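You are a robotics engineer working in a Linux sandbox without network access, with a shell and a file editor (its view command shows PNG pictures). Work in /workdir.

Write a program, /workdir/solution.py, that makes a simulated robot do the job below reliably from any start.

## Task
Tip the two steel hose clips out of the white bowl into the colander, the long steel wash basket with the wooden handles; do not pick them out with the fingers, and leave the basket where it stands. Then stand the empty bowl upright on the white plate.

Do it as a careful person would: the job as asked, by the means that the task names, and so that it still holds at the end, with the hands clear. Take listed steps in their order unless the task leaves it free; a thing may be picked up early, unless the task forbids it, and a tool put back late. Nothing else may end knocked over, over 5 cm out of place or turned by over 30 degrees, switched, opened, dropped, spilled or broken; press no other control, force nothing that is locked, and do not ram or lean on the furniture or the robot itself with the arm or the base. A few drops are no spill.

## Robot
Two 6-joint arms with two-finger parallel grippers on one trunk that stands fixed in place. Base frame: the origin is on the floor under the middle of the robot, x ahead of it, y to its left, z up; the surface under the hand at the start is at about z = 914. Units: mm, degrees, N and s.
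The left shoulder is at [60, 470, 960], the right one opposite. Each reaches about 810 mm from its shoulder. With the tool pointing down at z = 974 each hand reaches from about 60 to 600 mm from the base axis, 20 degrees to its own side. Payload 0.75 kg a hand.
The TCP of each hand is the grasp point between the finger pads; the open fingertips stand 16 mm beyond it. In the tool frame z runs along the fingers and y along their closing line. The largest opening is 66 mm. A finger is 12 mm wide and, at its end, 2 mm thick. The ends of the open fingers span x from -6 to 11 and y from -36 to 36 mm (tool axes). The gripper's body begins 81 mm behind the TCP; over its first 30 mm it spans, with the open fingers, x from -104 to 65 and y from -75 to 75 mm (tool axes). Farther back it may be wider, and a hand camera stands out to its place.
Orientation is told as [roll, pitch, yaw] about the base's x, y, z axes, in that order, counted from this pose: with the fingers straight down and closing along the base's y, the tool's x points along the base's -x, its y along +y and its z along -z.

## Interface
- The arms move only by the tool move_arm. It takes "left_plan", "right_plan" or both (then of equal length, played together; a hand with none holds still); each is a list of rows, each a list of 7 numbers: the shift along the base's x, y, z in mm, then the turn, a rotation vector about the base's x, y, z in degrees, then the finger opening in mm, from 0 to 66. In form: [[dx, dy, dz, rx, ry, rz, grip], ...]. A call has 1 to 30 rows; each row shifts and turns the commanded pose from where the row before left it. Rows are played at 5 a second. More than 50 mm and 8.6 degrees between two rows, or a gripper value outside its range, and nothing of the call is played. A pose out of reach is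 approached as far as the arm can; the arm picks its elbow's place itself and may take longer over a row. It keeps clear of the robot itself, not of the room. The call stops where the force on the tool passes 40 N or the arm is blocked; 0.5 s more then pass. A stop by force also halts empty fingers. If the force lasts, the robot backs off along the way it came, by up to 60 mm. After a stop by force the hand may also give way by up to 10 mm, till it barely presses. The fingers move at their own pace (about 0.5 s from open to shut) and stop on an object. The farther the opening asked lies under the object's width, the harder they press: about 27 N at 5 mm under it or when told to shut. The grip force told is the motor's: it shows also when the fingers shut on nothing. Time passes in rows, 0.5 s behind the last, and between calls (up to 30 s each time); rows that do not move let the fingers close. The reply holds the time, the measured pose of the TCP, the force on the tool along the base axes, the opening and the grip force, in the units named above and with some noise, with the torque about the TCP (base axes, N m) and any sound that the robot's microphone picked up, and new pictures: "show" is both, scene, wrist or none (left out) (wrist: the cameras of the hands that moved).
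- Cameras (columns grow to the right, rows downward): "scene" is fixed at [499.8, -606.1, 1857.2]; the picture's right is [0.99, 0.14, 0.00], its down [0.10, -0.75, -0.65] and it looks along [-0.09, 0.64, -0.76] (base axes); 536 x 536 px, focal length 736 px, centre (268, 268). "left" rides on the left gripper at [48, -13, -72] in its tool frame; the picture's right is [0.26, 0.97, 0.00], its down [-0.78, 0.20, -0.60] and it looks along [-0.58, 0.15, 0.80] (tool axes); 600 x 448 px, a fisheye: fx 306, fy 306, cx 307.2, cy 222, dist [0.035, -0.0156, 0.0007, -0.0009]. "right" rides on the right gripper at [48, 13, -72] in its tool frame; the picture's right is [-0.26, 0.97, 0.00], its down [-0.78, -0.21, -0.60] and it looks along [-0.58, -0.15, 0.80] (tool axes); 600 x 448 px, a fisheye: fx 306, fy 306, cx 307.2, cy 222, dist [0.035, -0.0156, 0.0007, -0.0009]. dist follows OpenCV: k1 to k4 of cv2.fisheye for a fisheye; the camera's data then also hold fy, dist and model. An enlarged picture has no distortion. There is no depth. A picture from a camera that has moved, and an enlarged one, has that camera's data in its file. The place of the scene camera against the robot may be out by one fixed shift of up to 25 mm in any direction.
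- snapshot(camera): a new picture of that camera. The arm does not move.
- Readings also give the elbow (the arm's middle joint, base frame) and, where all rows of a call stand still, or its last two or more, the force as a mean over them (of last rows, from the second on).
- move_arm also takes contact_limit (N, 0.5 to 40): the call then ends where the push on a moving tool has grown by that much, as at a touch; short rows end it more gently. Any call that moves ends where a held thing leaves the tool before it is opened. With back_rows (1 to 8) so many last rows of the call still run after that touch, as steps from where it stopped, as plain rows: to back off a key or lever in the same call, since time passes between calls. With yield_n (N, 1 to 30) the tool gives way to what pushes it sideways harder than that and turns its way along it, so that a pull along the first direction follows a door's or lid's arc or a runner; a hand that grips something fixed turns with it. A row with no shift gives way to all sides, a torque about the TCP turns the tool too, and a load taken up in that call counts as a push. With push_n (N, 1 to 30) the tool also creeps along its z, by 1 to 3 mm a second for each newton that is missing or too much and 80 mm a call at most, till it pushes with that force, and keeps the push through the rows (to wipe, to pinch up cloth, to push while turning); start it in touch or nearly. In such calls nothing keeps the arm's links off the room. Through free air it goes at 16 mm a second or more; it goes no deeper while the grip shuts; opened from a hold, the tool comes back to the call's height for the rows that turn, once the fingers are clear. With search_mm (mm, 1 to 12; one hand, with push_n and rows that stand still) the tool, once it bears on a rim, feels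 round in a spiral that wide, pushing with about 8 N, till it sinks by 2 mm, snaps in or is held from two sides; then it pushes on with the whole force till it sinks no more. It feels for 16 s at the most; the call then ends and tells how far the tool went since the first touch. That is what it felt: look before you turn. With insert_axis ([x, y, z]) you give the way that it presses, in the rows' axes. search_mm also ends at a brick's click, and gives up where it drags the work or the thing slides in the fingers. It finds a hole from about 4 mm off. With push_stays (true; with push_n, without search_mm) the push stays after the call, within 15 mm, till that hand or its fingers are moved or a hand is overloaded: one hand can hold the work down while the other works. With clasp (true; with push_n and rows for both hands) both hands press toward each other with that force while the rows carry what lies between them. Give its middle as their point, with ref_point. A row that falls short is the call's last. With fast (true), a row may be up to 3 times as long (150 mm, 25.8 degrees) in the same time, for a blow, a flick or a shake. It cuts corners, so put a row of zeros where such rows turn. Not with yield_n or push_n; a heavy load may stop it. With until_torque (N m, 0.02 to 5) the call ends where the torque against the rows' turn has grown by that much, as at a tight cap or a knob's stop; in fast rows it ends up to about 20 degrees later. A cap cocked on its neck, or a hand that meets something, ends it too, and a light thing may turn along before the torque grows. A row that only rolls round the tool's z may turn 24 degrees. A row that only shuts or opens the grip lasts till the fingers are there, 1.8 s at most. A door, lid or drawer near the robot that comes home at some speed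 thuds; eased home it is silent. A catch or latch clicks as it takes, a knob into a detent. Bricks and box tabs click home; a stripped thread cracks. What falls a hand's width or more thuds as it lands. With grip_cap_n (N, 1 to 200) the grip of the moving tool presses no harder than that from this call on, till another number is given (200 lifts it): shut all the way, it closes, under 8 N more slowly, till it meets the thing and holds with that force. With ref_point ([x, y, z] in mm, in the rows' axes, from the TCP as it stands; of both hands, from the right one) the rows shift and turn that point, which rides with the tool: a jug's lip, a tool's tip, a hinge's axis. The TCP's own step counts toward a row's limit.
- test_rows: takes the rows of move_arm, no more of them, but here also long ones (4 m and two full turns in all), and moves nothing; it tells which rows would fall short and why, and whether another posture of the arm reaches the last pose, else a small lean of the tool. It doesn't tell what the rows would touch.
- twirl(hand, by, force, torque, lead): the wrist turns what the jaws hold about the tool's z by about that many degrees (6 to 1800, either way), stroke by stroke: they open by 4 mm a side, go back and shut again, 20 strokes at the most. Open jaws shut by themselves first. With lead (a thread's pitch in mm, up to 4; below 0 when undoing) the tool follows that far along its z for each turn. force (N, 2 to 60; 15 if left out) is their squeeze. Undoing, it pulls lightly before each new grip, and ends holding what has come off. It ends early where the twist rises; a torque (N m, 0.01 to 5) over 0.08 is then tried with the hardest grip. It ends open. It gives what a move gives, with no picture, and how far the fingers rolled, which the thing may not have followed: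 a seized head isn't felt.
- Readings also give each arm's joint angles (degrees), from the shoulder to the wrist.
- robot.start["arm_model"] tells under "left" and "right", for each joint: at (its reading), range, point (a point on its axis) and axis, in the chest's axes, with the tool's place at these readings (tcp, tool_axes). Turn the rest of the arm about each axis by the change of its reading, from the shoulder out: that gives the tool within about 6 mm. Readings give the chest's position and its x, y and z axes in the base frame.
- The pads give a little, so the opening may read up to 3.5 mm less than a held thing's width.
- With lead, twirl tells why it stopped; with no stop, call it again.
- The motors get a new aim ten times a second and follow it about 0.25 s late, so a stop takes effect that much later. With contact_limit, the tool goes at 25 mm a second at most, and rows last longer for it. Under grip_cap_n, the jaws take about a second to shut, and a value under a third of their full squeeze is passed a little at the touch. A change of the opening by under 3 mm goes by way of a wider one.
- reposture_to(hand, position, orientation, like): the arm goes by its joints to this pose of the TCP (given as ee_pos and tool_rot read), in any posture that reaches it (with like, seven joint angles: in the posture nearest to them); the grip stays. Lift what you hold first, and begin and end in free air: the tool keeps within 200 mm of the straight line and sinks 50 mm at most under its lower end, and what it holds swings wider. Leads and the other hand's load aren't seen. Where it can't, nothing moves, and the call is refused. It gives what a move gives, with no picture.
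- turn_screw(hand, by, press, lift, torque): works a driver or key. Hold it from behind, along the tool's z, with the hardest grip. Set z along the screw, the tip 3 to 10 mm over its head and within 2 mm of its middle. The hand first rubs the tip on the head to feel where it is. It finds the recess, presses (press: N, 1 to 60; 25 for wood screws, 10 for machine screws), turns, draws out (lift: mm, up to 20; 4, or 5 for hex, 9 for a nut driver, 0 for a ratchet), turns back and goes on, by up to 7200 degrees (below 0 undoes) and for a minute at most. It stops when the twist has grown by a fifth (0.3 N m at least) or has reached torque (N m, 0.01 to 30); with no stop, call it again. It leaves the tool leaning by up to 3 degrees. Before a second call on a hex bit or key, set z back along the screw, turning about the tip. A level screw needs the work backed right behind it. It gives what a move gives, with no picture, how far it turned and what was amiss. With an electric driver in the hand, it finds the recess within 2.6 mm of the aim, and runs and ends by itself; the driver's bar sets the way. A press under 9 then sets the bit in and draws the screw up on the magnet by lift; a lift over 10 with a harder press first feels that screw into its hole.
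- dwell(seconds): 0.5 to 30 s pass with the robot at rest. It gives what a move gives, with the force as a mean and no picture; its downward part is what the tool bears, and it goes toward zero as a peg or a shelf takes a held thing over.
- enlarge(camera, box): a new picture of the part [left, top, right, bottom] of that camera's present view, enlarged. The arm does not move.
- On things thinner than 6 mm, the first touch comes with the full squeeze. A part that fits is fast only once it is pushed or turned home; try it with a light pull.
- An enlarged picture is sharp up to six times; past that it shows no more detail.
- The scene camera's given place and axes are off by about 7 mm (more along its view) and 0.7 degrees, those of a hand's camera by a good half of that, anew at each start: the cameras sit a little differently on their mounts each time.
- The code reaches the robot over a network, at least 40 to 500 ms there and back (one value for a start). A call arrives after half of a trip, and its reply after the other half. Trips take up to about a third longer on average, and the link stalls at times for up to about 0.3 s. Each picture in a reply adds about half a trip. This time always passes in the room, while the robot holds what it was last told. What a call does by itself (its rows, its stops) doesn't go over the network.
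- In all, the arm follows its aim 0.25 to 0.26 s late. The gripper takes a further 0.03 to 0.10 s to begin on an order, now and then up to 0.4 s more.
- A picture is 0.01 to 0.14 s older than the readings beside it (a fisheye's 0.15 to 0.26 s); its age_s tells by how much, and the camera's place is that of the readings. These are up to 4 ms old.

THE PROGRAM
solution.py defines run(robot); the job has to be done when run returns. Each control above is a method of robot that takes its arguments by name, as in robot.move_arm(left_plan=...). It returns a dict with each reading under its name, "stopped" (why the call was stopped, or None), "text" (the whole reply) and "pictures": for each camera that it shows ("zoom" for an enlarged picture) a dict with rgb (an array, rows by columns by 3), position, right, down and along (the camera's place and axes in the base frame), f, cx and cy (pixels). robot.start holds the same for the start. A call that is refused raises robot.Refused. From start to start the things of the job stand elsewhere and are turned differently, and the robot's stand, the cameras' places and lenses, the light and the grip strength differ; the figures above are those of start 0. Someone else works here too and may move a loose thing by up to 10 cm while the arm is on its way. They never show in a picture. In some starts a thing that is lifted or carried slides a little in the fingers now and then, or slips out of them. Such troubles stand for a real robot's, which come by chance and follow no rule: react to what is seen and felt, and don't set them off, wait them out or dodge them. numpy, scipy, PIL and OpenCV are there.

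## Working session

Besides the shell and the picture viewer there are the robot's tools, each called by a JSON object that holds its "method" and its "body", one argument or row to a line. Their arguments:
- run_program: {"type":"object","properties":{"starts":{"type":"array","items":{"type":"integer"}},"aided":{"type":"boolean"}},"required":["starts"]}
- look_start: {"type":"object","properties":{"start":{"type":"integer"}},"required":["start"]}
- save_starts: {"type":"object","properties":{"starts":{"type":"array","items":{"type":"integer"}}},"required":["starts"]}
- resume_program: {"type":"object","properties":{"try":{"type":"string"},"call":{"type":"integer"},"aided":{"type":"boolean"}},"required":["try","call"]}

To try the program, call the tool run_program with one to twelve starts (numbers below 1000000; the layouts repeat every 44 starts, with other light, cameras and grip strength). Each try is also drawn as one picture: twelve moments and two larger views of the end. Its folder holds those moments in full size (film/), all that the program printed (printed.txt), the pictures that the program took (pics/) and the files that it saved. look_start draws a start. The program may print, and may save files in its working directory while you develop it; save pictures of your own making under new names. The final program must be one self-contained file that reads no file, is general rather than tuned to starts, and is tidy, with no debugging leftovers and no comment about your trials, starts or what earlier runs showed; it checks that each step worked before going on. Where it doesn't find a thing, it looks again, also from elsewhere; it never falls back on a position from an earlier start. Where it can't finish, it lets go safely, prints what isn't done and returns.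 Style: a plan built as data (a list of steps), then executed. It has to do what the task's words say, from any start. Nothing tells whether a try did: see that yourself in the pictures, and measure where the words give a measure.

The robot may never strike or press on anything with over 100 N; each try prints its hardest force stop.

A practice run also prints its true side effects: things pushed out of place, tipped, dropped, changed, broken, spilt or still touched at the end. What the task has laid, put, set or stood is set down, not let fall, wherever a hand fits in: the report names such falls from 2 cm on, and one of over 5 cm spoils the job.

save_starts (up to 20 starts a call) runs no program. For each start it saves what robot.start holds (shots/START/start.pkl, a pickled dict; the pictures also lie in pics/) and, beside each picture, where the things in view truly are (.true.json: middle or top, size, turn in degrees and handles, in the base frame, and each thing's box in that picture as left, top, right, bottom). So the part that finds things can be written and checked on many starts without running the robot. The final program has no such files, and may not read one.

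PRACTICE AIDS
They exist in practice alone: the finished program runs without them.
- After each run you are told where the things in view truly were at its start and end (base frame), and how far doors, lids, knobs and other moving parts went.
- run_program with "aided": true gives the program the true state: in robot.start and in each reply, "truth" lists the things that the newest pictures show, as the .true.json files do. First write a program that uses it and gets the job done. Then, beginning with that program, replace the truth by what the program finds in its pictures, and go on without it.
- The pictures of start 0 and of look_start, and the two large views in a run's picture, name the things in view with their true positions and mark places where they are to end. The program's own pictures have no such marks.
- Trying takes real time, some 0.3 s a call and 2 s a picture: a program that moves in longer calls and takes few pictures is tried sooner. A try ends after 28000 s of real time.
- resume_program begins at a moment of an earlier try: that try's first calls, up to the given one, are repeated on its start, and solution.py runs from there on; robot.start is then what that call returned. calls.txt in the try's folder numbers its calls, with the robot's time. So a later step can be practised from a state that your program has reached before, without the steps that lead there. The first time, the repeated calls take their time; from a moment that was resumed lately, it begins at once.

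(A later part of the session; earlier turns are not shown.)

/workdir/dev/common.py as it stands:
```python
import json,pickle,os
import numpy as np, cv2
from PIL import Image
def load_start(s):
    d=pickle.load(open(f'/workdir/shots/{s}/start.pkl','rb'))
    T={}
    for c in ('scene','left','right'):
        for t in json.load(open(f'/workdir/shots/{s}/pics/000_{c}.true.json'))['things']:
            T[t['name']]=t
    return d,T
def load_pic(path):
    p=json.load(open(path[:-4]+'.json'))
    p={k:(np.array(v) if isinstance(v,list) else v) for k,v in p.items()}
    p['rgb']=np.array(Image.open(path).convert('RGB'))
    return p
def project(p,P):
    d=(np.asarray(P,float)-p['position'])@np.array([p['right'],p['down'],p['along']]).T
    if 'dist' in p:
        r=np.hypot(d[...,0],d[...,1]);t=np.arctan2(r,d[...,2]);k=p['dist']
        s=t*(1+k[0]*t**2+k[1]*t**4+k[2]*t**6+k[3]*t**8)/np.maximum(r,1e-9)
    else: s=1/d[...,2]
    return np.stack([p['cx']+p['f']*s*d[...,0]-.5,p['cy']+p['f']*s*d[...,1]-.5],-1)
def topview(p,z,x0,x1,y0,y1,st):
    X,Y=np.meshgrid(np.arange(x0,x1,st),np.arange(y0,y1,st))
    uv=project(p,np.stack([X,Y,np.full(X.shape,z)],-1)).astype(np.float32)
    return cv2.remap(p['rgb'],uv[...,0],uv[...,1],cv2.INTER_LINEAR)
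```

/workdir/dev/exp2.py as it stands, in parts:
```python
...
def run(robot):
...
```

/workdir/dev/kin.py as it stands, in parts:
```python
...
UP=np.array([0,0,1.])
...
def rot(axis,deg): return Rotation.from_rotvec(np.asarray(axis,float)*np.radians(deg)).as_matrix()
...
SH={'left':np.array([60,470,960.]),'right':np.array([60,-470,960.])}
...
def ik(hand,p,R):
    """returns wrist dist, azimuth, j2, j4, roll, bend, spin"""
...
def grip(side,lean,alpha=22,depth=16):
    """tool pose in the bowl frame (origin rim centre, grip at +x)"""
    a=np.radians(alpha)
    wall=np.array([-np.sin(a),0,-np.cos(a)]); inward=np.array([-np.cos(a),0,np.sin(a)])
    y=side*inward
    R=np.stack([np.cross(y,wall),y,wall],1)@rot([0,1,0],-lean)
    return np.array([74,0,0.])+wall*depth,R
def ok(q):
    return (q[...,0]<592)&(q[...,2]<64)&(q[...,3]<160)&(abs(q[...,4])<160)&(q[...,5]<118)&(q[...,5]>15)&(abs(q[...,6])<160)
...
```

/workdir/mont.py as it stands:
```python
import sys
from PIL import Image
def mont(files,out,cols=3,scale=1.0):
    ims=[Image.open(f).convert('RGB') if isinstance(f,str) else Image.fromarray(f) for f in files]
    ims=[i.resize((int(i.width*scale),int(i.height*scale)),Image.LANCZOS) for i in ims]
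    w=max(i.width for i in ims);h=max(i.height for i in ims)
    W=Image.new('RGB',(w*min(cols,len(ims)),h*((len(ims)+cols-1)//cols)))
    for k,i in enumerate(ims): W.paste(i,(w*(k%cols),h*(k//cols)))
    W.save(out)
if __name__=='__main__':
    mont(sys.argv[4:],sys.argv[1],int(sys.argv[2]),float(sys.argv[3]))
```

{"method": "run_program", "body": {
  "starts": [4,5,6,7,8,9],
  "aided": true
}}

```text
start 4: the program ran to its end; ended at 52 s after 19 calls; force stops 0; side effects: none; picture: runs/004_start4/film.png
truly, at the start (base frame, mm): cereal bowl middle [470.0, 150.0, 948.0], turned -90.0 degrees; colander middle [470.0, -30.0, 963.0], turned 0.0 degrees; hose clip middle [468.0, 137.0, 930.0], turned -89.0 degrees; hose clip middle [472.0, 163.0, 930.0], turned -89.0 degrees; plate top [394.0, 414.0, 920.0], turned -97.0 degrees; side plate middle [394.0, 414.0, 924.0], turned -97.0 degrees; wood screw middle [595.0, -500.0, 968.0], slid to 0.0 (shut 0.0, open 24.0); sponge middle [585.0, 460.0, 930.0]; timber cleat middle [595.0, -500.0, 933.0], turned -90.0 degrees; cross screwdriver middle [545.0, -750.0, 929.0], turned -86.0 degrees; spoon middle [605.0, -315.0, 923.0], turned -2.0 degrees
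truly, at the end (base frame, mm): cereal bowl middle [430.0, 141.0, 948.0], turned -101.0 degrees; colander middle [470.0, -31.0, 963.0], turned 0.0 degrees; hose clip middle [426.0, 126.0, 930.0], turned -104.0 degrees; hose clip middle [437.0, 151.0, 929.0], turned -104.0 degrees; plate top [394.0, 414.0, 920.0], turned -97.0 degrees; side plate middle [394.0, 414.0, 924.0], turned -97.0 degrees; sponge middle [585.0, 460.0, 930.0]; wood screw middle [595.0, -500.0, 968.0], slid to 0.0 (shut 0.0, open 24.0); timber cleat middle [595.0, -500.0, 933.0], turned -90.0 degrees; microfibre cloth middle [610.0, 713.0, 917.0], its own corners [[498.0, 825.0, 917.0], [497.0, 602.0, 917.0], [721.0, 600.0, 918.0], [723.0, 825.0, 918.0]], 100% lying open; dishwasher start button middle [429.0, 675.0, 746.0], slid to -0.0 (shut 0.0, open 3.0); cross screwdriver middle [545.0, -750.0, 929.0], turned -86.0 degrees; spoon middle [605.0, -315.0, 923.0], turned -2.0 degrees
truly, parts that move: wood screw slides from 0 (shut) to 24 (open) mm: 0 at the start, 0 to 0 on the way, 0 at the end; tool drawer slides from 0 (shut) to 380 (open) mm: 0 at the start, 0 to 0 on the way, 0 at the end; cloth drawer slides from 0 (shut) to 380 (open) mm: 0 at the start, 0 to 0 on the way, 0 at the end; dishwasher start button slides from 0 (shut) to 3 (open) mm: -0 at the start, -0 to -0 on the way, -0 at the end

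start 5: the program ran to its end; ended at 51 s after 19 calls; force stops 0; side effects: none; picture: runs/004_start5/film.png
truly, at the start (base frame, mm): cereal bowl middle [520.0, 200.0, 948.0], turned -90.0 degrees; colander middle [528.0, -57.0, 963.0], turned 179.0 degrees; hose clip middle [518.0, 187.0, 930.0], turned -89.0 degrees; hose clip middle [522.0, 213.0, 930.0], turned -89.0 degrees; plate top [415.0, 417.0, 920.0], turned 174.0 degrees; side plate middle [415.0, 417.0, 924.0], turned 174.0 degrees; wood screw middle [645.0, -450.0, 968.0], slid to 0.0 (shut 0.0, open 24.0); sponge middle [635.0, 510.0, 930.0]; timber cleat middle [645.0, -450.0, 933.0], turned -90.0 degrees; cross screwdriver middle [595.0, -700.0, 929.0], turned -86.0 degrees
truly, at the end (base frame, mm): cereal bowl middle [435.0, 422.0, 954.0], turned -130.0 degrees; colander middle [528.0, -57.0, 963.0], turned 179.0 degrees; hose clip middle [536.0, -46.0, 923.0], turned 4.0 degrees; hose clip middle [509.0, -52.0, 923.0], turned 4.0 degrees; plate top [415.0, 417.0, 920.0], turned 174.0 degrees; side plate middle [415.0, 417.0, 924.0], turned 174.0 degrees; sponge middle [635.0, 510.0, 930.0]; wood screw middle [645.0, -450.0, 968.0], slid to 0.0 (shut 0.0, open 24.0); timber cleat middle [645.0, -450.0, 933.0], turned -90.0 degrees; cloth drawer middle [512.0, 354.0, 759.0], slid to 0.0 (shut 0.0, open 380.0); cross screwdriver middle [595.0, -700.0, 929.0], turned -86.0 degrees; microfibre cloth middle [660.0, 763.0, 917.0], its own corners [[548.0, 875.0, 917.0], [547.0, 652.0, 917.0], [771.0, 650.0, 918.0], [773.0, 875.0, 918.0]], 100% lying open
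truly, parts that move: wood screw slides from 0 (shut) to 24 (open) mm: 0 at the start, 0 to 0 on the way, 0 at the end; cloth drawer slides from 0 (shut) to 380 (open) mm: 0 at the start, 0 to 0 on the way, 0 at the end; tool drawer slides from 0 (shut) to 380 (open) mm: 0 at the start, 0 to 0 on the way, 0 at the end

start 6: the program ran to its end; ended at 55 s after 19 calls; force stops 0; side effects: none; picture: runs/004_start6/film.png
truly, at the start (base frame, mm): cereal bowl middle [470.0, 100.0, 948.0], turned -90.0 degrees; colander middle [470.0, -80.0, 963.0], turned 0.0 degrees; hose clip middle [468.0, 87.0, 930.0], turned -89.0 degrees; hose clip middle [472.0, 113.0, 930.0], turned -89.0 degrees; plate top [363.0, 353.0, 920.0], turned 164.0 degrees; side plate middle [363.0, 353.0, 924.0], turned 164.0 degrees; wood screw middle [595.0, -550.0, 968.0], slid to 0.0 (shut 0.0, open 24.0); sponge middle [585.0, 410.0, 930.0]; timber cleat middle [595.0, -550.0, 933.0], turned -90.0 degrees; spoon middle [605.0, -365.0, 923.0], turned -2.0 degrees; microfibre cloth middle [610.0, 663.0, 917.0], its own corners [[498.0, 775.0, 917.0], [497.0, 552.0, 917.0], [721.0, 550.0, 918.0], [723.0, 775.0, 918.0]], 100% lying open
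truly, at the end (base frame, mm): cereal bowl middle [373.0, 351.0, 954.0], turned -134.0 degrees; colander middle [470.0, -80.0, 963.0], turned 0.0 degrees; hose clip middle [445.0, -76.0, 923.0], turned 13.0 degrees; hose clip middle [420.0, -87.0, 923.0], turned 13.0 degrees; plate top [363.0, 353.0, 920.0], turned 164.0 degrees; side plate middle [363.0, 353.0, 924.0], turned 164.0 degrees; sponge middle [585.0, 410.0, 930.0]; wood screw middle [595.0, -550.0, 968.0], slid to 0.0 (shut 0.0, open 24.0); timber cleat middle [595.0, -550.0, 933.0], turned -90.0 degrees; microfibre cloth middle [610.0, 663.0, 917.0], its own corners [[498.0, 775.0, 917.0], [497.0, 552.0, 917.0], [721.0, 550.0, 918.0], [723.0, 775.0, 918.0]], 100% lying open; spoon middle [605.0, -365.0, 923.0], turned -2.0 degrees
truly, parts that move: wood screw slides from 0 (shut) to 24 (open) mm: 0 at the start, 0 to 0 on the way, 0 at the end; tool drawer slides from 0 (shut) to 380 (open) mm: 0 at the start, 0 to 0 on the way, 0 at the end; cloth drawer slides from 0 (shut) to 380 (open) mm: 0 at the start, 0 to 0 on the way, 0 at the end

start 7: the program ran to its end; ended at 39 s after 19 calls; force stops 0; side effects: none; picture: runs/004_start7/film.png
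truly, at the start (base frame, mm): cereal bowl middle [470.0, 150.0, 948.0], turned -90.0 degrees; colander middle [435.0, -76.0, 963.0], turned 11.0 degrees; hose clip middle [468.0, 137.0, 930.0], turned -89.0 degrees; hose clip middle [472.0, 163.0, 930.0], turned -89.0 degrees; plate top [382.0, 387.0, 920.0], turned 85.0 degrees; side plate middle [382.0, 387.0, 924.0], turned 85.0 degrees; wood screw middle [595.0, -500.0, 968.0], slid to 0.0 (shut 0.0, open 24.0); sponge middle [585.0, 460.0, 930.0]; timber cleat middle [595.0, -500.0, 933.0], turned -90.0 degrees; cross screwdriver middle [545.0, -750.0, 929.0], turned -86.0 degrees; spoon middle [605.0, -315.0, 923.0], turned -2.0 degrees
truly, at the end (base frame, mm): cereal bowl middle [415.0, 514.0, 958.0], turned -124.0 degrees; colander middle [435.0, -76.0, 963.0], turned 11.0 degrees; hose clip middle [403.0, 502.0, 943.0], turned -128.0 degrees; hose clip middle [423.0, 519.0, 937.0], turned -128.0 degrees; plate top [383.0, 386.0, 920.0], turned 86.0 degrees; side plate middle [383.0, 386.0, 924.0], turned 86.0 degrees; sponge middle [585.0, 460.0, 930.0]; wood screw middle [595.0, -500.0, 968.0], slid to 0.0 (shut 0.0, open 24.0); timber cleat middle [595.0, -500.0, 933.0], turned -90.0 degrees; cross screwdriver middle [545.0, -750.0, 929.0], turned -86.0 degrees; cloth drawer middle [462.0, 304.0, 759.0], slid to 0.0 (shut 0.0, open 380.0); spoon middle [605.0, -315.0, 923.0], turned -2.0 degrees; microfibre cloth middle [610.0, 713.0, 917.0], its own corners [[498.0, 825.0, 917.0], [497.0, 602.0, 917.0], [721.0, 600.0, 918.0], [723.0, 825.0, 918.0]], 100% lying open
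truly, parts that move: wood screw slides from 0 (shut) to 24 (open) mm: 0 at the start, 0 to 0 on the way, 0 at the end; tool drawer slides from 0 (shut) to 380 (open) mm: 0 at the start, 0 to 0 on the way, 0 at the end; cloth drawer slides from 0 (shut) to 380 (open) mm: 0 at the start, 0 to 0 on the way, 0 at the end

start 8: the program ran to its end; ended at 43 s after 19 calls; force stops 2, the hardest at 40 N; side effects: bowl tipped; plate broken; colander was pushed out of place; picture: runs/004_start8/film.png
truly, at the start (base frame, mm): cereal bowl middle [470.0, 200.0, 948.0], turned -90.0 degrees; colander middle [445.0, -61.0, 963.0], turned -179.0 degrees; hose clip middle [468.0, 187.0, 930.0], turned -89.0 degrees; hose clip middle [472.0, 213.0, 930.0], turned -89.0 degrees; plate top [344.0, 505.0, 920.0], turned 104.0 degrees; side plate middle [344.0, 505.0, 924.0], turned 104.0 degrees; wood screw middle [595.0, -450.0, 968.0], slid to 0.0 (shut 0.0, open 24.0); sponge middle [585.0, 510.0, 930.0]; timber cleat middle [595.0, -450.0, 933.0], turned -90.0 degrees; cross screwdriver middle [545.0, -700.0, 929.0], turned -86.0 degrees; cloth drawer middle [462.0, 354.0, 759.0], slid to 0.0 (shut 0.0, open 380.0)
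truly, at the end (base frame, mm): cereal bowl middle [335.0, 527.0, 966.0], turned -144.0 degrees; colander middle [372.0, 410.0, 963.0], turned 119.0 degrees; hose clip middle [360.0, 412.0, 923.0], turned -81.0 degrees; hose clip middle [352.0, 438.0, 923.0], turned -81.0 degrees; wood screw middle [595.0, -450.0, 968.0], slid to 0.0 (shut 0.0, open 24.0); sponge middle [585.0, 510.0, 930.0]; timber cleat middle [595.0, -450.0, 933.0], turned -90.0 degrees; cross screwdriver middle [545.0, -700.0, 929.0], turned -86.0 degrees; dishwasher start button middle [429.0, 725.0, 746.0], slid to -0.0 (shut 0.0, open 3.0); microfibre cloth middle [610.0, 763.0, 917.0], its own corners [[498.0, 875.0, 917.0], [497.0, 652.0, 917.0], [721.0, 650.0, 918.0], [723.0, 875.0, 918.0]], 100% lying open
truly, parts that move: wood screw slides from 0 (shut) to 24 (open) mm: 0 at the start, 0 to 0 on the way, 0 at the end; cloth drawer slides from 0 (shut) to 380 (open) mm: 0 at the start, 0 to 0 on the way, 0 at the end; tool drawer slides from 0 (shut) to 380 (open) mm: 0 at the start, 0 to 0 on the way, 0 at the end; dishwasher start button slides from 0 (shut) to 3 (open) mm: -0 at the start, -0 to -0 on the way, -0 at the end

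start 9: the program ran to its end; ended at 32 s after 19 calls; force stops 1, the hardest at 40 N; side effects: bowl was dropped, not set down; picture: runs/004_start9/film.png
truly, at the start (base frame, mm): cereal bowl middle [470.0, 150.0, 948.0], turned -90.0 degrees; colander middle [470.0, -30.0, 963.0], turned 0.0 degrees; hose clip middle [468.0, 137.0, 930.0], turned -89.0 degrees; hose clip middle [472.0, 163.0, 930.0], turned -89.0 degrees; plate top [364.0, 379.0, 920.0], turned -117.0 degrees; side plate middle [364.0, 379.0, 924.0], turned -117.0 degrees; wood screw middle [595.0, -500.0, 968.0], slid to 0.0 (shut 0.0, open 24.0); sponge middle [585.0, 460.0, 930.0]; timber cleat middle [595.0, -500.0, 933.0], turned -90.0 degrees; cross screwdriver middle [545.0, -750.0, 929.0], turned -86.0 degrees; spoon middle [605.0, -315.0, 923.0], turned -2.0 degrees
truly, at the end (base frame, mm): cereal bowl middle [490.0, -5.0, 962.0], turned -98.0 degrees; colander middle [470.0, -29.0, 963.0], turned 0.0 degrees; hose clip middle [486.0, -11.0, 940.0], turned -96.0 degrees; hose clip middle [493.0, 13.0, 950.0], turned -96.0 degrees; plate top [364.0, 379.0, 920.0], turned -117.0 degrees; tool drawer middle [461.0, -174.0, 759.0], slid to 0.0 (shut 0.0, open 380.0); wood screw middle [595.0, -500.0, 968.0], slid to 0.0 (shut 0.0, open 24.0); timber cleat middle [595.0, -500.0, 933.0], turned -90.0 degrees; measuring jug middle [800.0, -10.0, 986.0], turned -70.0 degrees; spoon middle [605.0, -315.0, 923.0], turned -2.0 degrees; side plate middle [364.0, 379.0, 924.0], turned -117.0 degrees; mug middle [780.0, -200.0, 961.0], turned -120.0 degrees; cross screwdriver middle [545.0, -750.0, 929.0], turned -86.0 degrees
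truly, parts that move: wood screw slides from 0 (shut) to 24 (open) mm: 0 at the start, 0 to 0 on the way, 0 at the end; tool drawer slides from 0 (shut) to 380 (open) mm: 0 at the start, 0 to 0 on the way, 0 at the end
```

```bash
cd /workdir; for s in 4 5 6 7 8 9; do echo == $s; sed 's/ \[\]$//; s/  */ /g' runs/004_start$s/log.txt | grep -v "^hover\|^near" | awk '/op 0\.[0-9] /{n++; if(n>1) next} {print}' | head -21; done
```

```text
== 4
PAR (-35, 22, 16)
at 9.0 ez 2 op 50.0 0.0 tilt 1 0 dc [ 1. -0. 2.]
shut 10.4 ez -3 op 10.4 28.7 tilt 1 8 dc [11. -6. 0.]
lift 12.6 ez -23 op 3.0 29.3 tilt 4 5 dc [-1. 3. 24.]
STOP stopped in row 6 (left hand): the held thing left the tool; the commanded pose is now the measured one
lift2 14.3 ez -47 op 0.0 20.6 tilt 3 0 dc [-41. 72. 70.]
open 49.5 ez 5 op 44.4 0.0 tilt 1 0 dc [ 146. -159. 173.]
away 52.2 ez -3 op 44.8 0.0 tilt 2 0 dc [ 77. -114. 323.]
== 5
PAR (-35, 28, 24)
at 9.1 ez 1 op 50.0 0.1 tilt 1 0 dc [ 0. -0. 2.]
shut 10.3 ez -2 op 11.8 32.6 tilt 1 4 dc [-2. -8. -5.]
lift 12.4 ez -29 op 11.0 32.6 tilt 4 6 dc [ 4. -10. -6.]
lift2 14.2 ez -30 op 11.0 33.0 tilt 4 6 dc [ 4. -9. -5.]
over 17.9 ez -14 op 10.8 32.7 tilt 3 7 dc [ 9. -1. 0.]
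20 20.1 ez -24 op 10.8 33.1 tilt 20 14 dc [ 7. -2. 2.]
40 22.2 ez -16 op 10.8 33.1 tilt 40 34 dc [ 4. -4. 4.]
60 24.3 ez -15 op 10.6 32.8 tilt 60 52 dc [ 3. -8. 3.]
80 26.4 ez -16 op 10.1 33.0 tilt 79 68 dc [ 5. -13. 1.]
100 28.6 ez -14 op 10.1 32.7 tilt 99 87 dc [ 5. -15. -0.]
120 30.7 ez -12 op 10.1 33.0 tilt 119 106 dc [ 5. -18. -2.]
0 36.6 ez -34 op 10.1 32.9 tilt 4 13 dc [16. -5. -3.]
overplate 42.2 ez -4 op 10.1 33.1 tilt 2 14 dc [ -2. -14. -7.]
lower 44.1 ez 1 op 10.1 32.5 tilt 1 14 dc [ -2. -12. -6.]
STOP stopped in row 11 (left hand): the force on the tool changed by as much as was asked; the commanded pose now lies on the row's line, as far along as the tool got
touch 47.0 ez 20 op 10.1 33.1 tilt 1 15 dc [ -2. -11. -6.]
open 48.2 ez 0 op 45.0 0.0 tilt 1 0 dc [-15. -16. 0.]
away 50.7 ez -3 op 45.0 0.0 tilt 1 0 dc [-71. 38. 133.]
== 6
PAR (-35, 32, 30)
at 9.3 ez 2 op 50.2 0.1 tilt 1 0 dc [1. 1. 2.]
shut 10.7 ez -2 op 11.6 21.1 tilt 1 4 dc [-4. -8. -4.]
lift 13.2 ez -31 op 11.2 21.1 tilt 4 1 dc [-2. -9. -4.]
lift2 15.2 ez -31 op 11.2 21.5 tilt 5 1 dc [-2. -9. -3.]
over 18.8 ez -12 op 11.2 21.4 tilt 2 3 dc [ 1. -5. -2.]
20 21.4 ez -17 op 11.2 20.6 tilt 20 20 dc [ 0. -6. -1.]
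40 23.7 ez -16 op 11.2 20.9 tilt 40 39 dc [-0. -6. -0.]
60 26.1 ez -7 op 11.2 20.6 tilt 60 59 dc [-2. -7. -0.]
80 28.5 ez -13 op 11.2 20.6 tilt 80 79 dc [-2. -8. 1.] [('heard', 'thud')]
100 30.9 ez -10 op 11.2 20.9 tilt 99 98 dc [-3. -9. 0.]
120 33.2 ez -8 op 10.9 20.9 tilt 119 118 dc [ -2. -10. -0.]
0 39.4 ez -31 op 10.9 21.0 tilt 4 2 dc [ 2. -5. -2.]
overplate 45.2 ez -2 op 10.9 21.2 tilt 1 4 dc [-7. -8. -1.]
lower 47.3 ez 2 op 10.9 20.8 tilt 1 3 dc [-6. -6. -0.]
STOP stopped in row 10 (left hand): the force on the tool changed by as much as was asked; the commanded pose now lies on the row's line, as far along as the tool got
touch 50.2 ez 23 op 10.9 20.9 tilt 1 3 dc [-7. -6. -0.]
open 51.7 ez 0 op 44.9 0.1 tilt 1 0 dc [-8. -6. 2.]
away 54.3 ez -7 op 44.9 0.0 tilt 2 0 dc [-61. 48. 129.]
== 7
PAR (-25, 22, 16)
at 8.3 ez 2 op 50.0 0.0 tilt 1 0 dc [2. 0. 2.]
shut 9.5 ez -0 op 10.4 32.8 tilt 1 1 dc [ 1. -4. 2.]
lift 11.5 ez -25 op 10.4 33.2 tilt 4 2 dc [ 3. -4. 2.]
lift2 13.5 ez -25 op 10.1 33.3 tilt 4 2 dc [ 7. -5. 2.]
over 16.1 ez -6 op 10.1 33.2 tilt 3 3 dc [ 6. -5. 4.]
20 17.2 ez -51 op 10.1 33.0 tilt 4 2 dc [ 6. -5. 4.]
40 18.1 ez -73 op 10.1 32.5 tilt 5 3 dc [ 7. -5. 4.]
60 19.1 ez -85 op 10.1 32.9 tilt 5 4 dc [ 7. -5. 4.]
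80 19.9 ez -95 op 10.1 33.0 tilt 6 5 dc [ 7. -5. 4.]
100 20.7 ez -98 op 10.1 32.6 tilt 6 6 dc [ 7. -4. 4.]
120 21.5 ez -86 op 10.1 33.0 tilt 7 6 dc [ 7. -5. 4.]
0 22.4 ez 10 op 10.1 33.1 tilt 6 7 dc [ 6. -5. 4.]
overplate 28.7 ez 18 op 10.1 33.2 tilt 8 9 dc [ 8. -6. 0.]
lower 30.5 ez 21 op 10.1 32.9 tilt 7 9 dc [ 9. -6. 1.]
STOP stopped in row 13 (left hand): the force on the tool changed by as much as was asked; the commanded pose now lies on the row's line, as far along as the tool got
touch 33.7 ez 34 op 9.7 33.3 tilt 7 8 dc [10. -8. -1.]
open 35.7 ez 0 op 44.6 0.0 tilt 7 22 dc [ 0. -0. 3.]
away 38.7 ez 3 op 44.6 0.1 tilt 0 21 dc [-146. 85. 85.]
== 8
PAR (-25, 28, 24)
at 8.4 ez 2 op 50.2 0.0 tilt 1 0 dc [ 0. -0. 2.]
shut 9.6 ez 0 op 10.3 33.0 tilt 1 1 dc [-1. -4. 0.]
lift 11.6 ez -26 op 10.3 32.9 tilt 4 3 dc [-2. -4. 1.]
lift2 13.3 ez -26 op 10.3 33.2 tilt 4 3 dc [-4. -5. 0.]
over 16.9 ez -14 op 10.3 33.0 tilt 3 1 dc [-2. -7. -1.]
20 19.0 ez -13 op 10.3 32.7 tilt 20 20 dc [-5. -7. 1.]
40 21.0 ez -13 op 10.3 33.3 tilt 40 40 dc [-6. -7. 3.]
60 23.0 ez -13 op 10.3 33.4 tilt 60 60 dc [-7. -8. 4.]
80 25.0 ez -15 op 10.3 33.0 tilt 80 80 dc [ -8. -10. 4.]
100 27.0 ez -15 op 10.3 33.3 tilt 100 100 dc [ -8. -12. 5.]
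120 29.0 ez -9 op 10.3 32.9 tilt 119 119 dc [ -8. -15. 4.]
STOP stopped in row 6 (left hand): the force on the tool passed its limit at 40 N (the readings are from after the stop); the commanded pose is now the measured one
0 30.7 ez 47 op 10.3 33.6 tilt 102 101 dc [ -7. -13. 4.] [('stops so far', '1, the hardest at 40 N')]
STOP stopped in row 3 (left hand): the force on the tool passed its limit at 40 N (the readings are from after the stop); the commanded pose is now the measured one
overplate 31.8 ez 20 op 10.3 33.0 tilt 100 99 dc [ -8. -13. 4.] [('stops so far', '2, the hardest at 40 N')]
lower 37.6 ez 28 op 9.9 33.4 tilt 2 4 dc [ 1. -0. 5.] [('heard', 'crash'), ('stops so far', '2, the hardest at 40 N')]
STOP stopped in row 2 (left hand): the force on the tool changed by as much as was asked; the commanded pose now lies on the row's line, as far along as the tool got
touch 38.7 ez 78 op 9.9 33.1 tilt 3 4 dc [ 1. -1. 5.] [('stops so far', '2, the hardest at 40 N')]
open 40.7 ez 9 op 42.9 0.0 tilt 5 39 dc [-27. 41. 38.] [('stops so far', '2, the hardest at 40 N')]
away 42.8 ez -5 op 44.8 0.0 tilt 1 39 dc [-41. 53. 124.] [('stops so far', '2, the hardest at 40 N')]
== 9
PAR (-15, 28, 24)
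at 8.7 ez 2 op 50.0 0.0 tilt 1 0 dc [-2. -1. 2.]
shut 10.1 ez -1 op 10.2 27.4 tilt 1 1 dc [-5. -6. -1.]
lift 12.3 ez -27 op 10.1 27.2 tilt 4 2 dc [-4. -6. -0.]
lift2 14.4 ez -27 op 10.1 27.4 tilt 4 2 dc [-1. -5. 0.]
over 16.9 ez -2 op 10.1 26.7 tilt 2 3 dc [-2. -6. 3.]
STOP stopped in row 4 (left hand): the force on the tool passed its limit at 40 N (the readings are from after the stop); the commanded pose is now the measured one
20 18.9 ez -39 op 10.1 26.8 tilt 3 2 dc [-3. -6. 3.] [('stops so far', '1, the hardest at 40 N')]
40 20.0 ez -59 op 10.1 27.0 tilt 5 4 dc [-2. -5. 3.] [('stops so far', '1, the hardest at 40 N')]
60 21.1 ez -73 op 10.1 26.7 tilt 5 4 dc [-1. -6. 3.] [('stops so far', '1, the hardest at 40 N')]
80 22.2 ez -85 op 10.1 26.8 tilt 5 4 dc [-2. -6. 3.] [('stops so far', '1, the hardest at 40 N')]
100 23.3 ez -92 op 10.1 27.1 tilt 5 4 dc [-2. -6. 3.] [('stops so far', '1, the hardest at 40 N')]
120 24.4 ez -83 op 10.1 27.6 tilt 5 4 dc [-2. -6. 3.] [('stops so far', '1, the hardest at 40 N')]
0 25.5 ez -8 op 10.1 26.6 tilt 5 4 dc [-2. -6. 3.] [('stops so far', '1, the hardest at 40 N')]
overplate 26.7 ez -1 op 10.1 27.1 tilt 5 4 dc [-2. -6. 3.] [('stops so far', '1, the hardest at 40 N')]
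lower 27.8 ez 82 op 10.1 27.3 tilt 4 3 dc [-2. -7. 3.] [('stops so far', '1, the hardest at 40 N')]
STOP stopped in row 2 (left hand): the force on the tool changed by as much as was asked; the commanded pose now lies on the row's line, as far along as the tool got
touch 29.0 ez 123 op 10.1 27.3 tilt 4 3 dc [-1. -6. 3.] [('stops so far', '1, the hardest at 40 N')]
open 30.4 ez 3 op 45.1 0.0 tilt 4 21 dc [15. 42. 94.] [('stops so far', '1, the hardest at 40 N')]
away 31.5 ez -65 op 45.1 0.0 tilt 4 21 dc [18. 38. 85.] [('stops so far', '1, the hardest at 40 N')]
```

```bash
cd /workdir; r=runs/004_start; python3 mont.py pics/m.png 4 0.75 ${r}4/pics/002_left.png ${r}4/pics/004_left.png ${r}4/film/02_*.png ${r}4/film/03_*.png ${r}8/pics/013_left.png ${r}8/film/07_*.png ${r}8/film/08_*.png ${r}8/pics/014_scene.png ${r}7/pics/007_scene.png ${r}7/pics/014_scene.png ${r}9/pics/007_scene.png ${r}9/pics/014_scene.png; ls ${r}8/film ${r}4/film | tr '\n' ' '; cd dev; cat kin_part.py exp2.py | sed 's/^    back=lambda.*/    print(ik("left",*at(b,B)));[print(t,ik("left",*pour(Hp,t))) for t in (0,60,120)];return/' > /tmp/s.py; python3 -c "
import sys;sys.path.insert(0,'/tmp')
from common import *
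import s
for k in (4,7,8,9):
  d,T=load_start(k);d['truth']=list(T.values())
  class R: start=d
  print(k);s.run(R)
"
```

```text
runs/004_start4/film: 00_0s.png 01_6s.png 02_13s.png 03_17s.png 04_24s.png 05_31s.png 06_31s.png 07_37s.png 08_42s.png 09_48s.png 10_52s.png 11_52s.png  runs/004_start8/film: 00_0s.png 01_6s.png 02_12s.png 03_12s.png 04_17s.png 05_23s.png 06_29s.png 07_31s.png 08_38s.png 09_38s.png 10_43s.png 11_43s.png 4
[ 383.4  -41.1    4.3  112.7  -17.3   24.  -120.8]
0 [ 528.7  -71.1   16.4   69.6    7.4   54.  -156.3]
60 [ 543.8  -46.9   20.9   63.5  -61.    67.9 -143.7]
120 [ 542.8  -31.8   37.6   63.9 -112.2   84.3 -152.9]
7
[ 401.6  -40.7    5.1  108.2  -10.    34.8 -119.1]
0 [728.6 -79.9  53.8  11.2  30.9 100.1 164.7]
60 [590.2 -65.6  34.   37.3 -11.7  52.  153.5]
120 [ 440.   -48.3   16.1   98.1 -139.5   53.  -112.7]
8
[ 361.4  -37.9   -0.2  118.    -2.7   25.5 -124.5]
0 [ 556.4  -77.2   23.9   57.8   17.6   65.7 -158.4]
60 [ 583.5  -52.5   30.8   42.4  -48.    79.8 -153.5]
120 [ 591.8  -35.6   50.3   35.9 -102.7   88.3 -165.5]
9
[ 399.9  -42.1    5.4  108.6    2.2   34.6 -119.9]
0 [836.3 -67.3  57.5  11.2  32.4 124.9 137.2]
60 [648.1 -66.2  47.6  11.2  23.1  80.2 113.4]
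120 [403.6 -64.2   5.2 107.7 147.   37.7 -39.5]Traceback (most recent call last):
  File "/workdir/mont.py", line 11, in <module>
    mont(sys.argv[4:],sys.argv[1],int(sys.argv[2]),float(sys.argv[3]))
    ~~~~^^^^^^^^^^^^^^^^^^^^^^^^^^^^^^^^^^^^^^^^^^^^^^^^^^^^^^^^^^^^^^
  File "/workdir/mont.py", line 4, in mont
    ims=[Image.open(f).convert('RGB') if isinstance(f,str) else Image.fromarray(f) for f in files]
         ~~~~~~~~~~^^^
    fp = builtins.open(filename, "rb")
FileNotFoundError: [Errno 2] No such file or directory: 'runs/004_start4/pics/004_left.png'
```

View /workdir/pics/m.png

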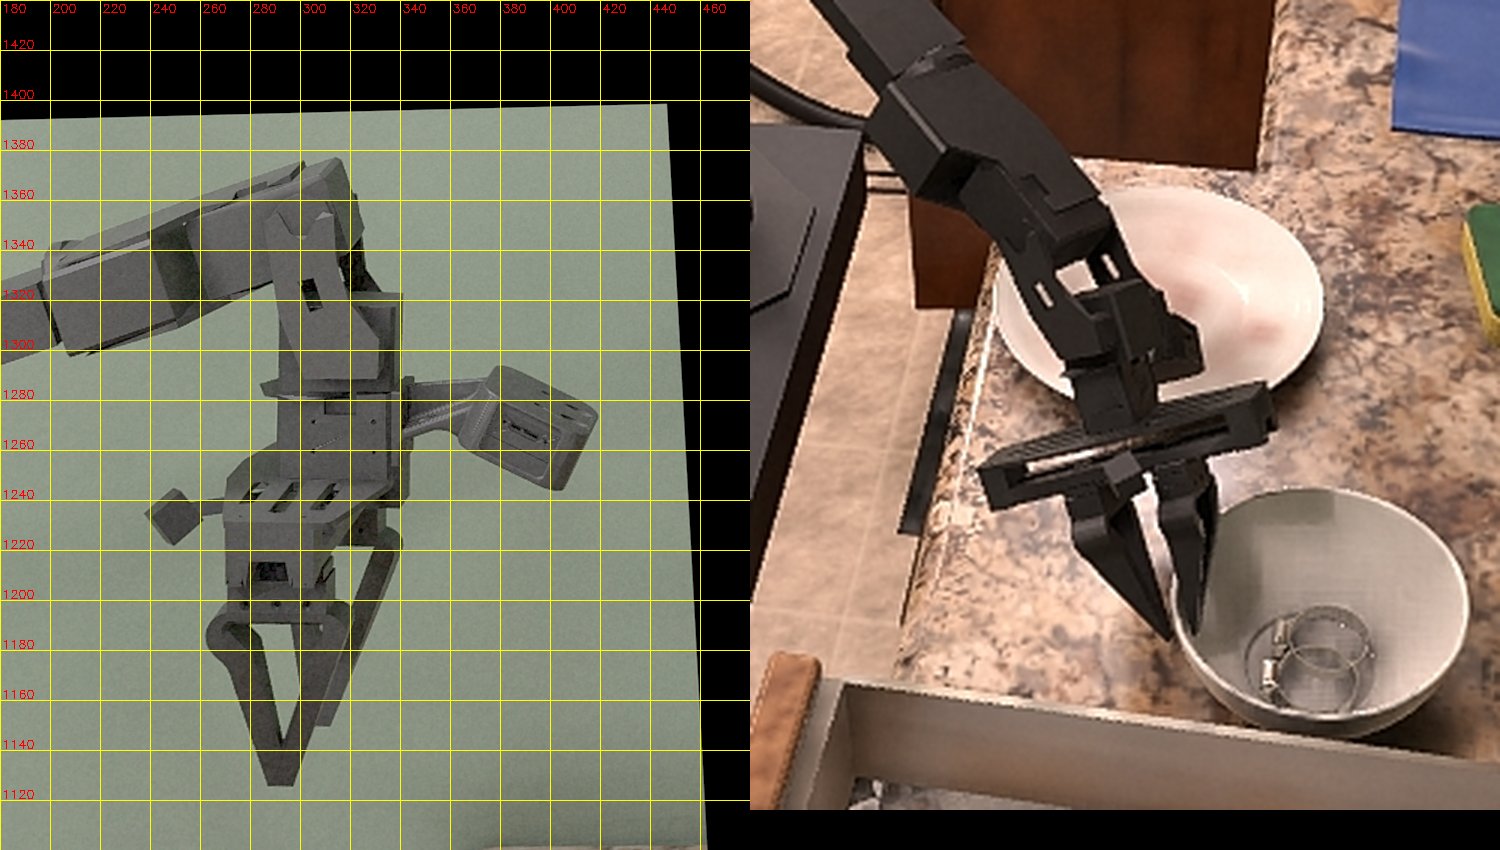

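```bash
cd /workdir; r=runs/004_start; python3 mont.py pics/m.png 4 0.75 ${r}4/pics/002_left.png ${r}4/pics/006_left.png ${r}4/film/02_*.png ${r}4/film/03_*.png ${r}8/film/06_*.png ${r}8/film/07_*.png ${r}8/film/08_*.png ${r}8/pics/014_left.png
```

```text
Traceback (most recent call last):
  File "/workdir/mont.py", line 11, in <module>
    mont(sys.argv[4:],sys.argv[1],int(sys.argv[2]),float(sys.argv[3]))
    ~~~~^^^^^^^^^^^^^^^^^^^^^^^^^^^^^^^^^^^^^^^^^^^^^^^^^^^^^^^^^^^^^^
  File "/workdir/mont.py", line 4, in mont
    ims=[Image.open(f).convert('RGB') if isinstance(f,str) else Image.fromarray(f) for f in files]
         ~~~~~~~~~~^^^
FileNotFoundError: [Errno 2] No such file or directory: 'runs/004_start4/pics/006_left.png'
```

View /workdir/pics/m.png

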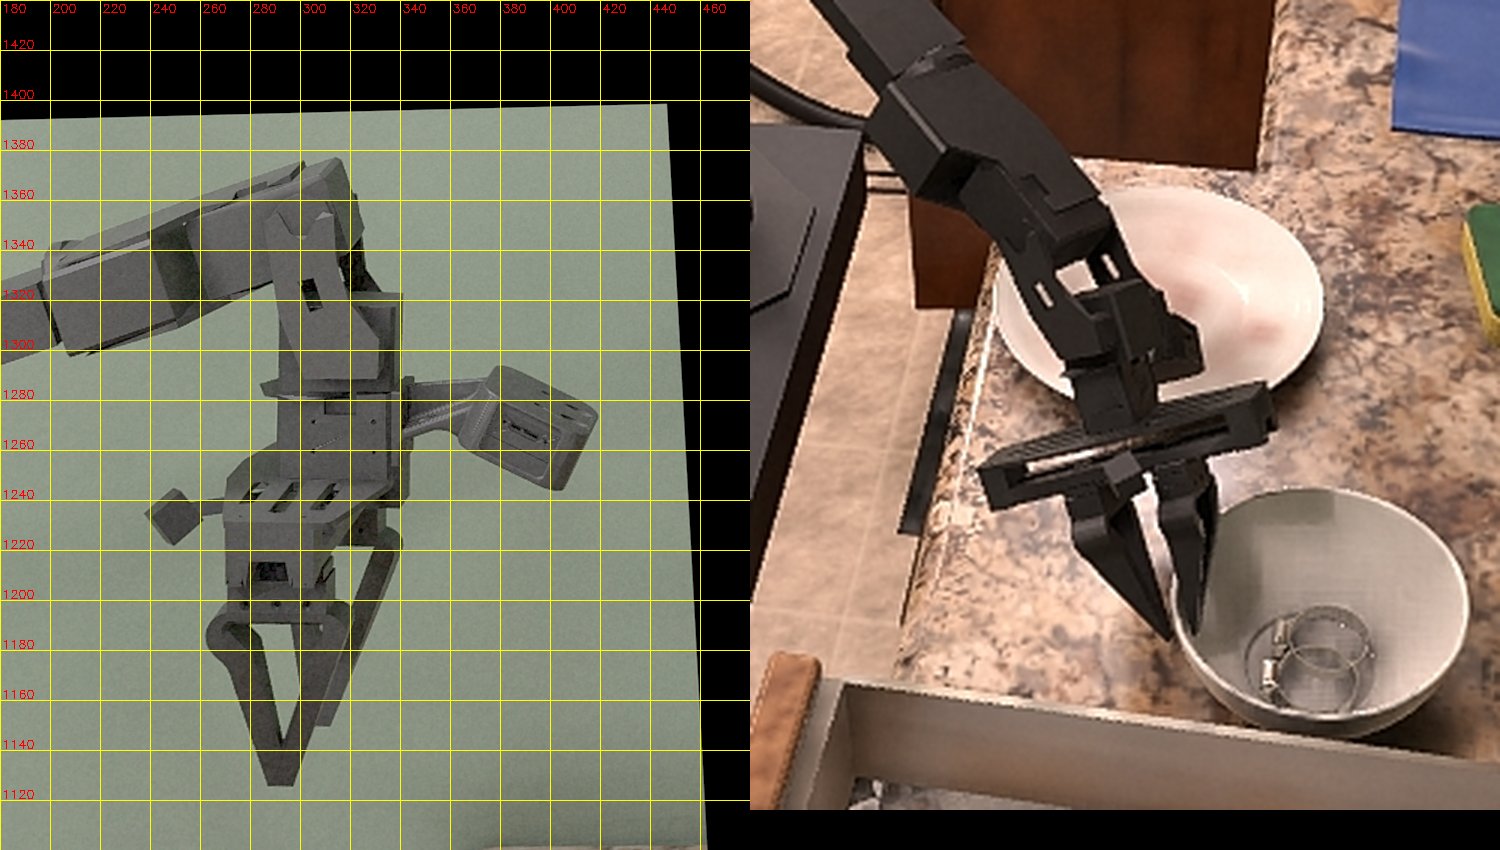

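```bash
cd /workdir; rm pics/m.png; sed -i 's/^def mont(files,out,cols=3,scale=1.0):/def mont(files,out,cols=3,scale=1.0):\n    import os\n    files=[f for f in files if not isinstance(f,str) or os.path.exists(f) or print("missing",f)]/' mont.py; r=runs/004_start; ls ${r}4/pics | grep png | tr '\n' ' '; echo;  ls ${r}8/pics | grep png | tr '\n' ' '; python3 mont.py pics/m.png 4 0.75 ${r}4/pics/002_left.png ${r}4/pics/003_left.png ${r}4/film/02_*.png ${r}4/film/03_*.png ${r}8/film/06_*.png ${r}8/film/07_*.png ${r}8/film/08_*.png ${r}8/pics/011_left.png
```

```text
000_left.png 000_right.png 000_scene.png 001_left.png 002_left.png 005_left.png 008_left.png 009_left.png 009_scene.png 010_left.png 011_left.png 012_left.png 014_left.png 015_left.png 016_left.png 018_left.png 018_scene.png 019_left.png 025_left.png 025_scene.png 
000_left.png 000_right.png 000_scene.png 001_left.png 002_left.png 005_left.png 008_left.png 009_left.png 009_scene.png 010_left.png 011_left.png 012_left.png 014_left.png 015_left.png 016_left.png 018_left.png 018_scene.png 019_left.png 024_left.png 024_scene.png missing runs/004_start4/pics/003_left.png
```

View /workdir/pics/m.png

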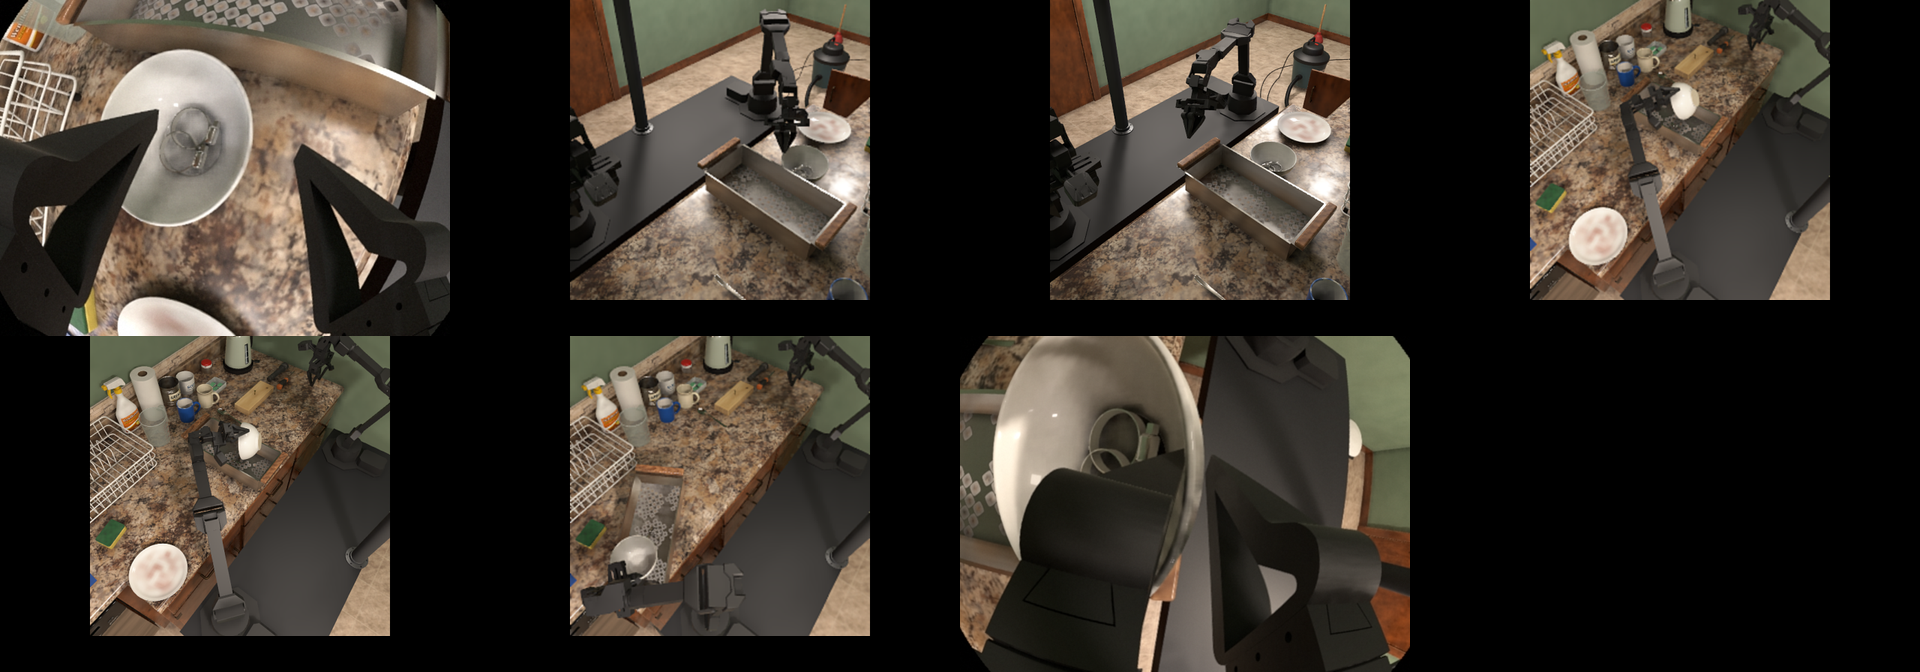

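```bash
cd /workdir/dev; cat > t2.py <<'E'
from kin import *
import itertools
def box(x,y,z): return list(itertools.product(x,y,z))
BODY=np.array(box((-25,25),(-75,75),(-62,-100))+box((60,),(-22,-4),(-65,-85))+box((-100,),(-22,22),(-95,))+box((-116,),(-22,22),(-124,))+box((-35,35),(-35,35),(-220,)),float)
H=Rotation.from_euler('z',np.arange(0,360,10),degrees=True).as_matrix()
D=np.arange(400,900,10.)
def ok2(q): return ok(q)&(q[...,0]<565)|((q[...,0]<565)&(abs(q[...,4])<160)&(q[...,5]<118)&(q[...,5]>15)&(abs(q[...,6])<168))
for side in (-1,):
  print('side',side, '   '.join(f'{p:7d}' for p in range(50,271,15)))
  for lean in (-35,-25,-15,0,15,25):
    gp,gR=grip(side,lean,31,29)
    out=f'{lean:4d} {(gR@[48,-13,-72]+gp)[2]:3.0f}'
    for psi in range(50,271,15):
        e=np.array([np.cos(np.radians(psi)),np.sin(np.radians(psi)),0]);ax=np.cross(UP,e)
        good=np.ones((len(D),36),bool);hs=[]
        for tilt in (60,75,90,105):
            T=rot(ax,tilt);B=H@T
            low=((BODY@gR.T+gp-75*e)@T.T)[:,2].min()
            h=max(25,25-low);hs.append(h)
            lip=SH['left']*[1,1,0]+D[:,None,None]*np.array([.5,-.866,0])+UP*(1003+h)
            good&=ok2(ik('left',lip+B@(gp-75*e),np.broadcast_to(B@gR,(len(D),36,3,3))))
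        r=D[good.any(1)].max() if good.any() else 0
        out+=f'  {r:3.0f}/{max(hs):3.0f} '
    print(out)
from common import *
for s in range(20):
    d,T=load_start(s);c=T['colander'];a=np.radians(c['yaw']);u=np.array([np.cos(a),np.sin(a)]);u*=np.sign(u[0])
    print(s,[int(np.linalg.norm(c['centre'][:2]+t*u-[60,470])) for t in(-100,0)],end='; ')
E
python3 t2.py
```

```text
side -1      50        65        80        95       110       125       140       155       170       185       200       215       230       245       260
 -35  56  720/ 41   690/ 25   650/ 25   610/ 25   550/ 25   490/ 25   440/ 25   480/ 25   500/ 25   570/ 25   650/ 25   690/ 25   720/ 44   720/ 78   720/115 
 -25  55  720/ 67   710/ 30   670/ 25   630/ 25   580/ 25   530/ 25   470/ 25   450/ 25   470/ 25   540/ 25   610/ 25   660/ 25   690/ 34   720/ 71   720/101 
 -15  52  720/100   720/ 53   690/ 25   660/ 25   610/ 25   560/ 25   510/ 25   460/ 25   450/ 25   460/ 25   570/ 25   620/ 25   660/ 25   700/ 60   710/ 92 
   0  44  710/142   730/104   720/ 58   700/ 25   660/ 25   620/ 25   570/ 25   520/ 25   470/ 25   450/ 25   490/ 25   550/ 25   610/ 25   650/ 36   690/ 69 
  15  31  680/174   720/145   740/105   730/ 72   710/ 34   670/ 25   630/ 25   580/ 25   530/ 25   480/ 25   440/ 25   490/ 25   550/ 25   600/ 25   640/ 39 
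  25  20  650/189   690/167   720/132   730/101   730/ 64   700/ 25   670/ 25   620/ 25   570/ 25   520/ 25   470/ 25   460/ 25   510/ 25   560/ 25   610/ 25 
0 [640, 698]; 1 [858, 887]; 2 [657, 717]; 3 [626, 683]; 4 [588, 646]; 5 [641, 704]; 6 [631, 686]; 7 [629, 662]; 8 [604, 655]; 9 [588, 646]; 10 [619, 656]; 11 [833, 871]; 12 [631, 686]; 13 [627, 679]; 14 [667, 728]; 15 [662, 727]; 16 [624, 675]; 17 [743, 796]; 18 [631, 686]; 19 [586, 642]; 
```

{"method": "save_starts", "body": {
  "starts": [44,45,46,47,48,49,50,51,52,53,54,55,56,57,58,59,60,61,62,63]
}}

```text
shots/44: start.pkl, pics/000_scene.true.json, pics/000_right.true.json, pics/000_left.true.json
shots/45: start.pkl, pics/000_scene.true.json, pics/000_right.true.json, pics/000_left.true.json
shots/46: start.pkl, pics/000_scene.true.json, pics/000_right.true.json, pics/000_left.true.json
shots/47: start.pkl, pics/000_scene.true.json, pics/000_right.true.json, pics/000_left.true.json
shots/48: start.pkl, pics/000_scene.true.json, pics/000_right.true.json, pics/000_left.true.json
shots/49: start.pkl, pics/000_scene.true.json, pics/000_right.true.json, pics/000_left.true.json
shots/50: start.pkl, pics/000_scene.true.json, pics/000_right.true.json, pics/000_left.true.json
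shots/51: start.pkl, pics/000_scene.true.json, pics/000_right.true.json, pics/000_left.true.json
shots/52: start.pkl, pics/000_scene.true.json, pics/000_right.true.json, pics/000_left.true.json
shots/53: start.pkl, pics/000_scene.true.json, pics/000_right.true.json, pics/000_left.true.json
shots/54: start.pkl, pics/000_scene.true.json, pics/000_right.true.json, pics/000_left.true.json
shots/55: start.pkl, pics/000_scene.true.json, pics/000_right.true.json, pics/000_left.true.json
shots/56: start.pkl, pics/000_scene.true.json, pics/000_right.true.json, pics/000_left.true.json
shots/57: start.pkl, pics/000_scene.true.json, pics/000_right.true.json, pics/000_left.true.json
shots/58: start.pkl, pics/000_scene.true.json, pics/000_right.true.json, pics/000_left.true.json
shots/59: start.pkl, pics/000_scene.true.json, pics/000_right.true.json, pics/000_left.true.json
shots/60: start.pkl, pics/000_scene.true.json, pics/000_right.true.json, pics/000_left.true.json
shots/61: start.pkl, pics/000_scene.true.json, pics/000_right.true.json, pics/000_left.true.json
shots/62: start.pkl, pics/000_scene.true.json, pics/000_right.true.json, pics/000_left.true.json
shots/63: start.pkl, pics/000_scene.true.json, pics/000_right.true.json, pics/000_left.true.json
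```

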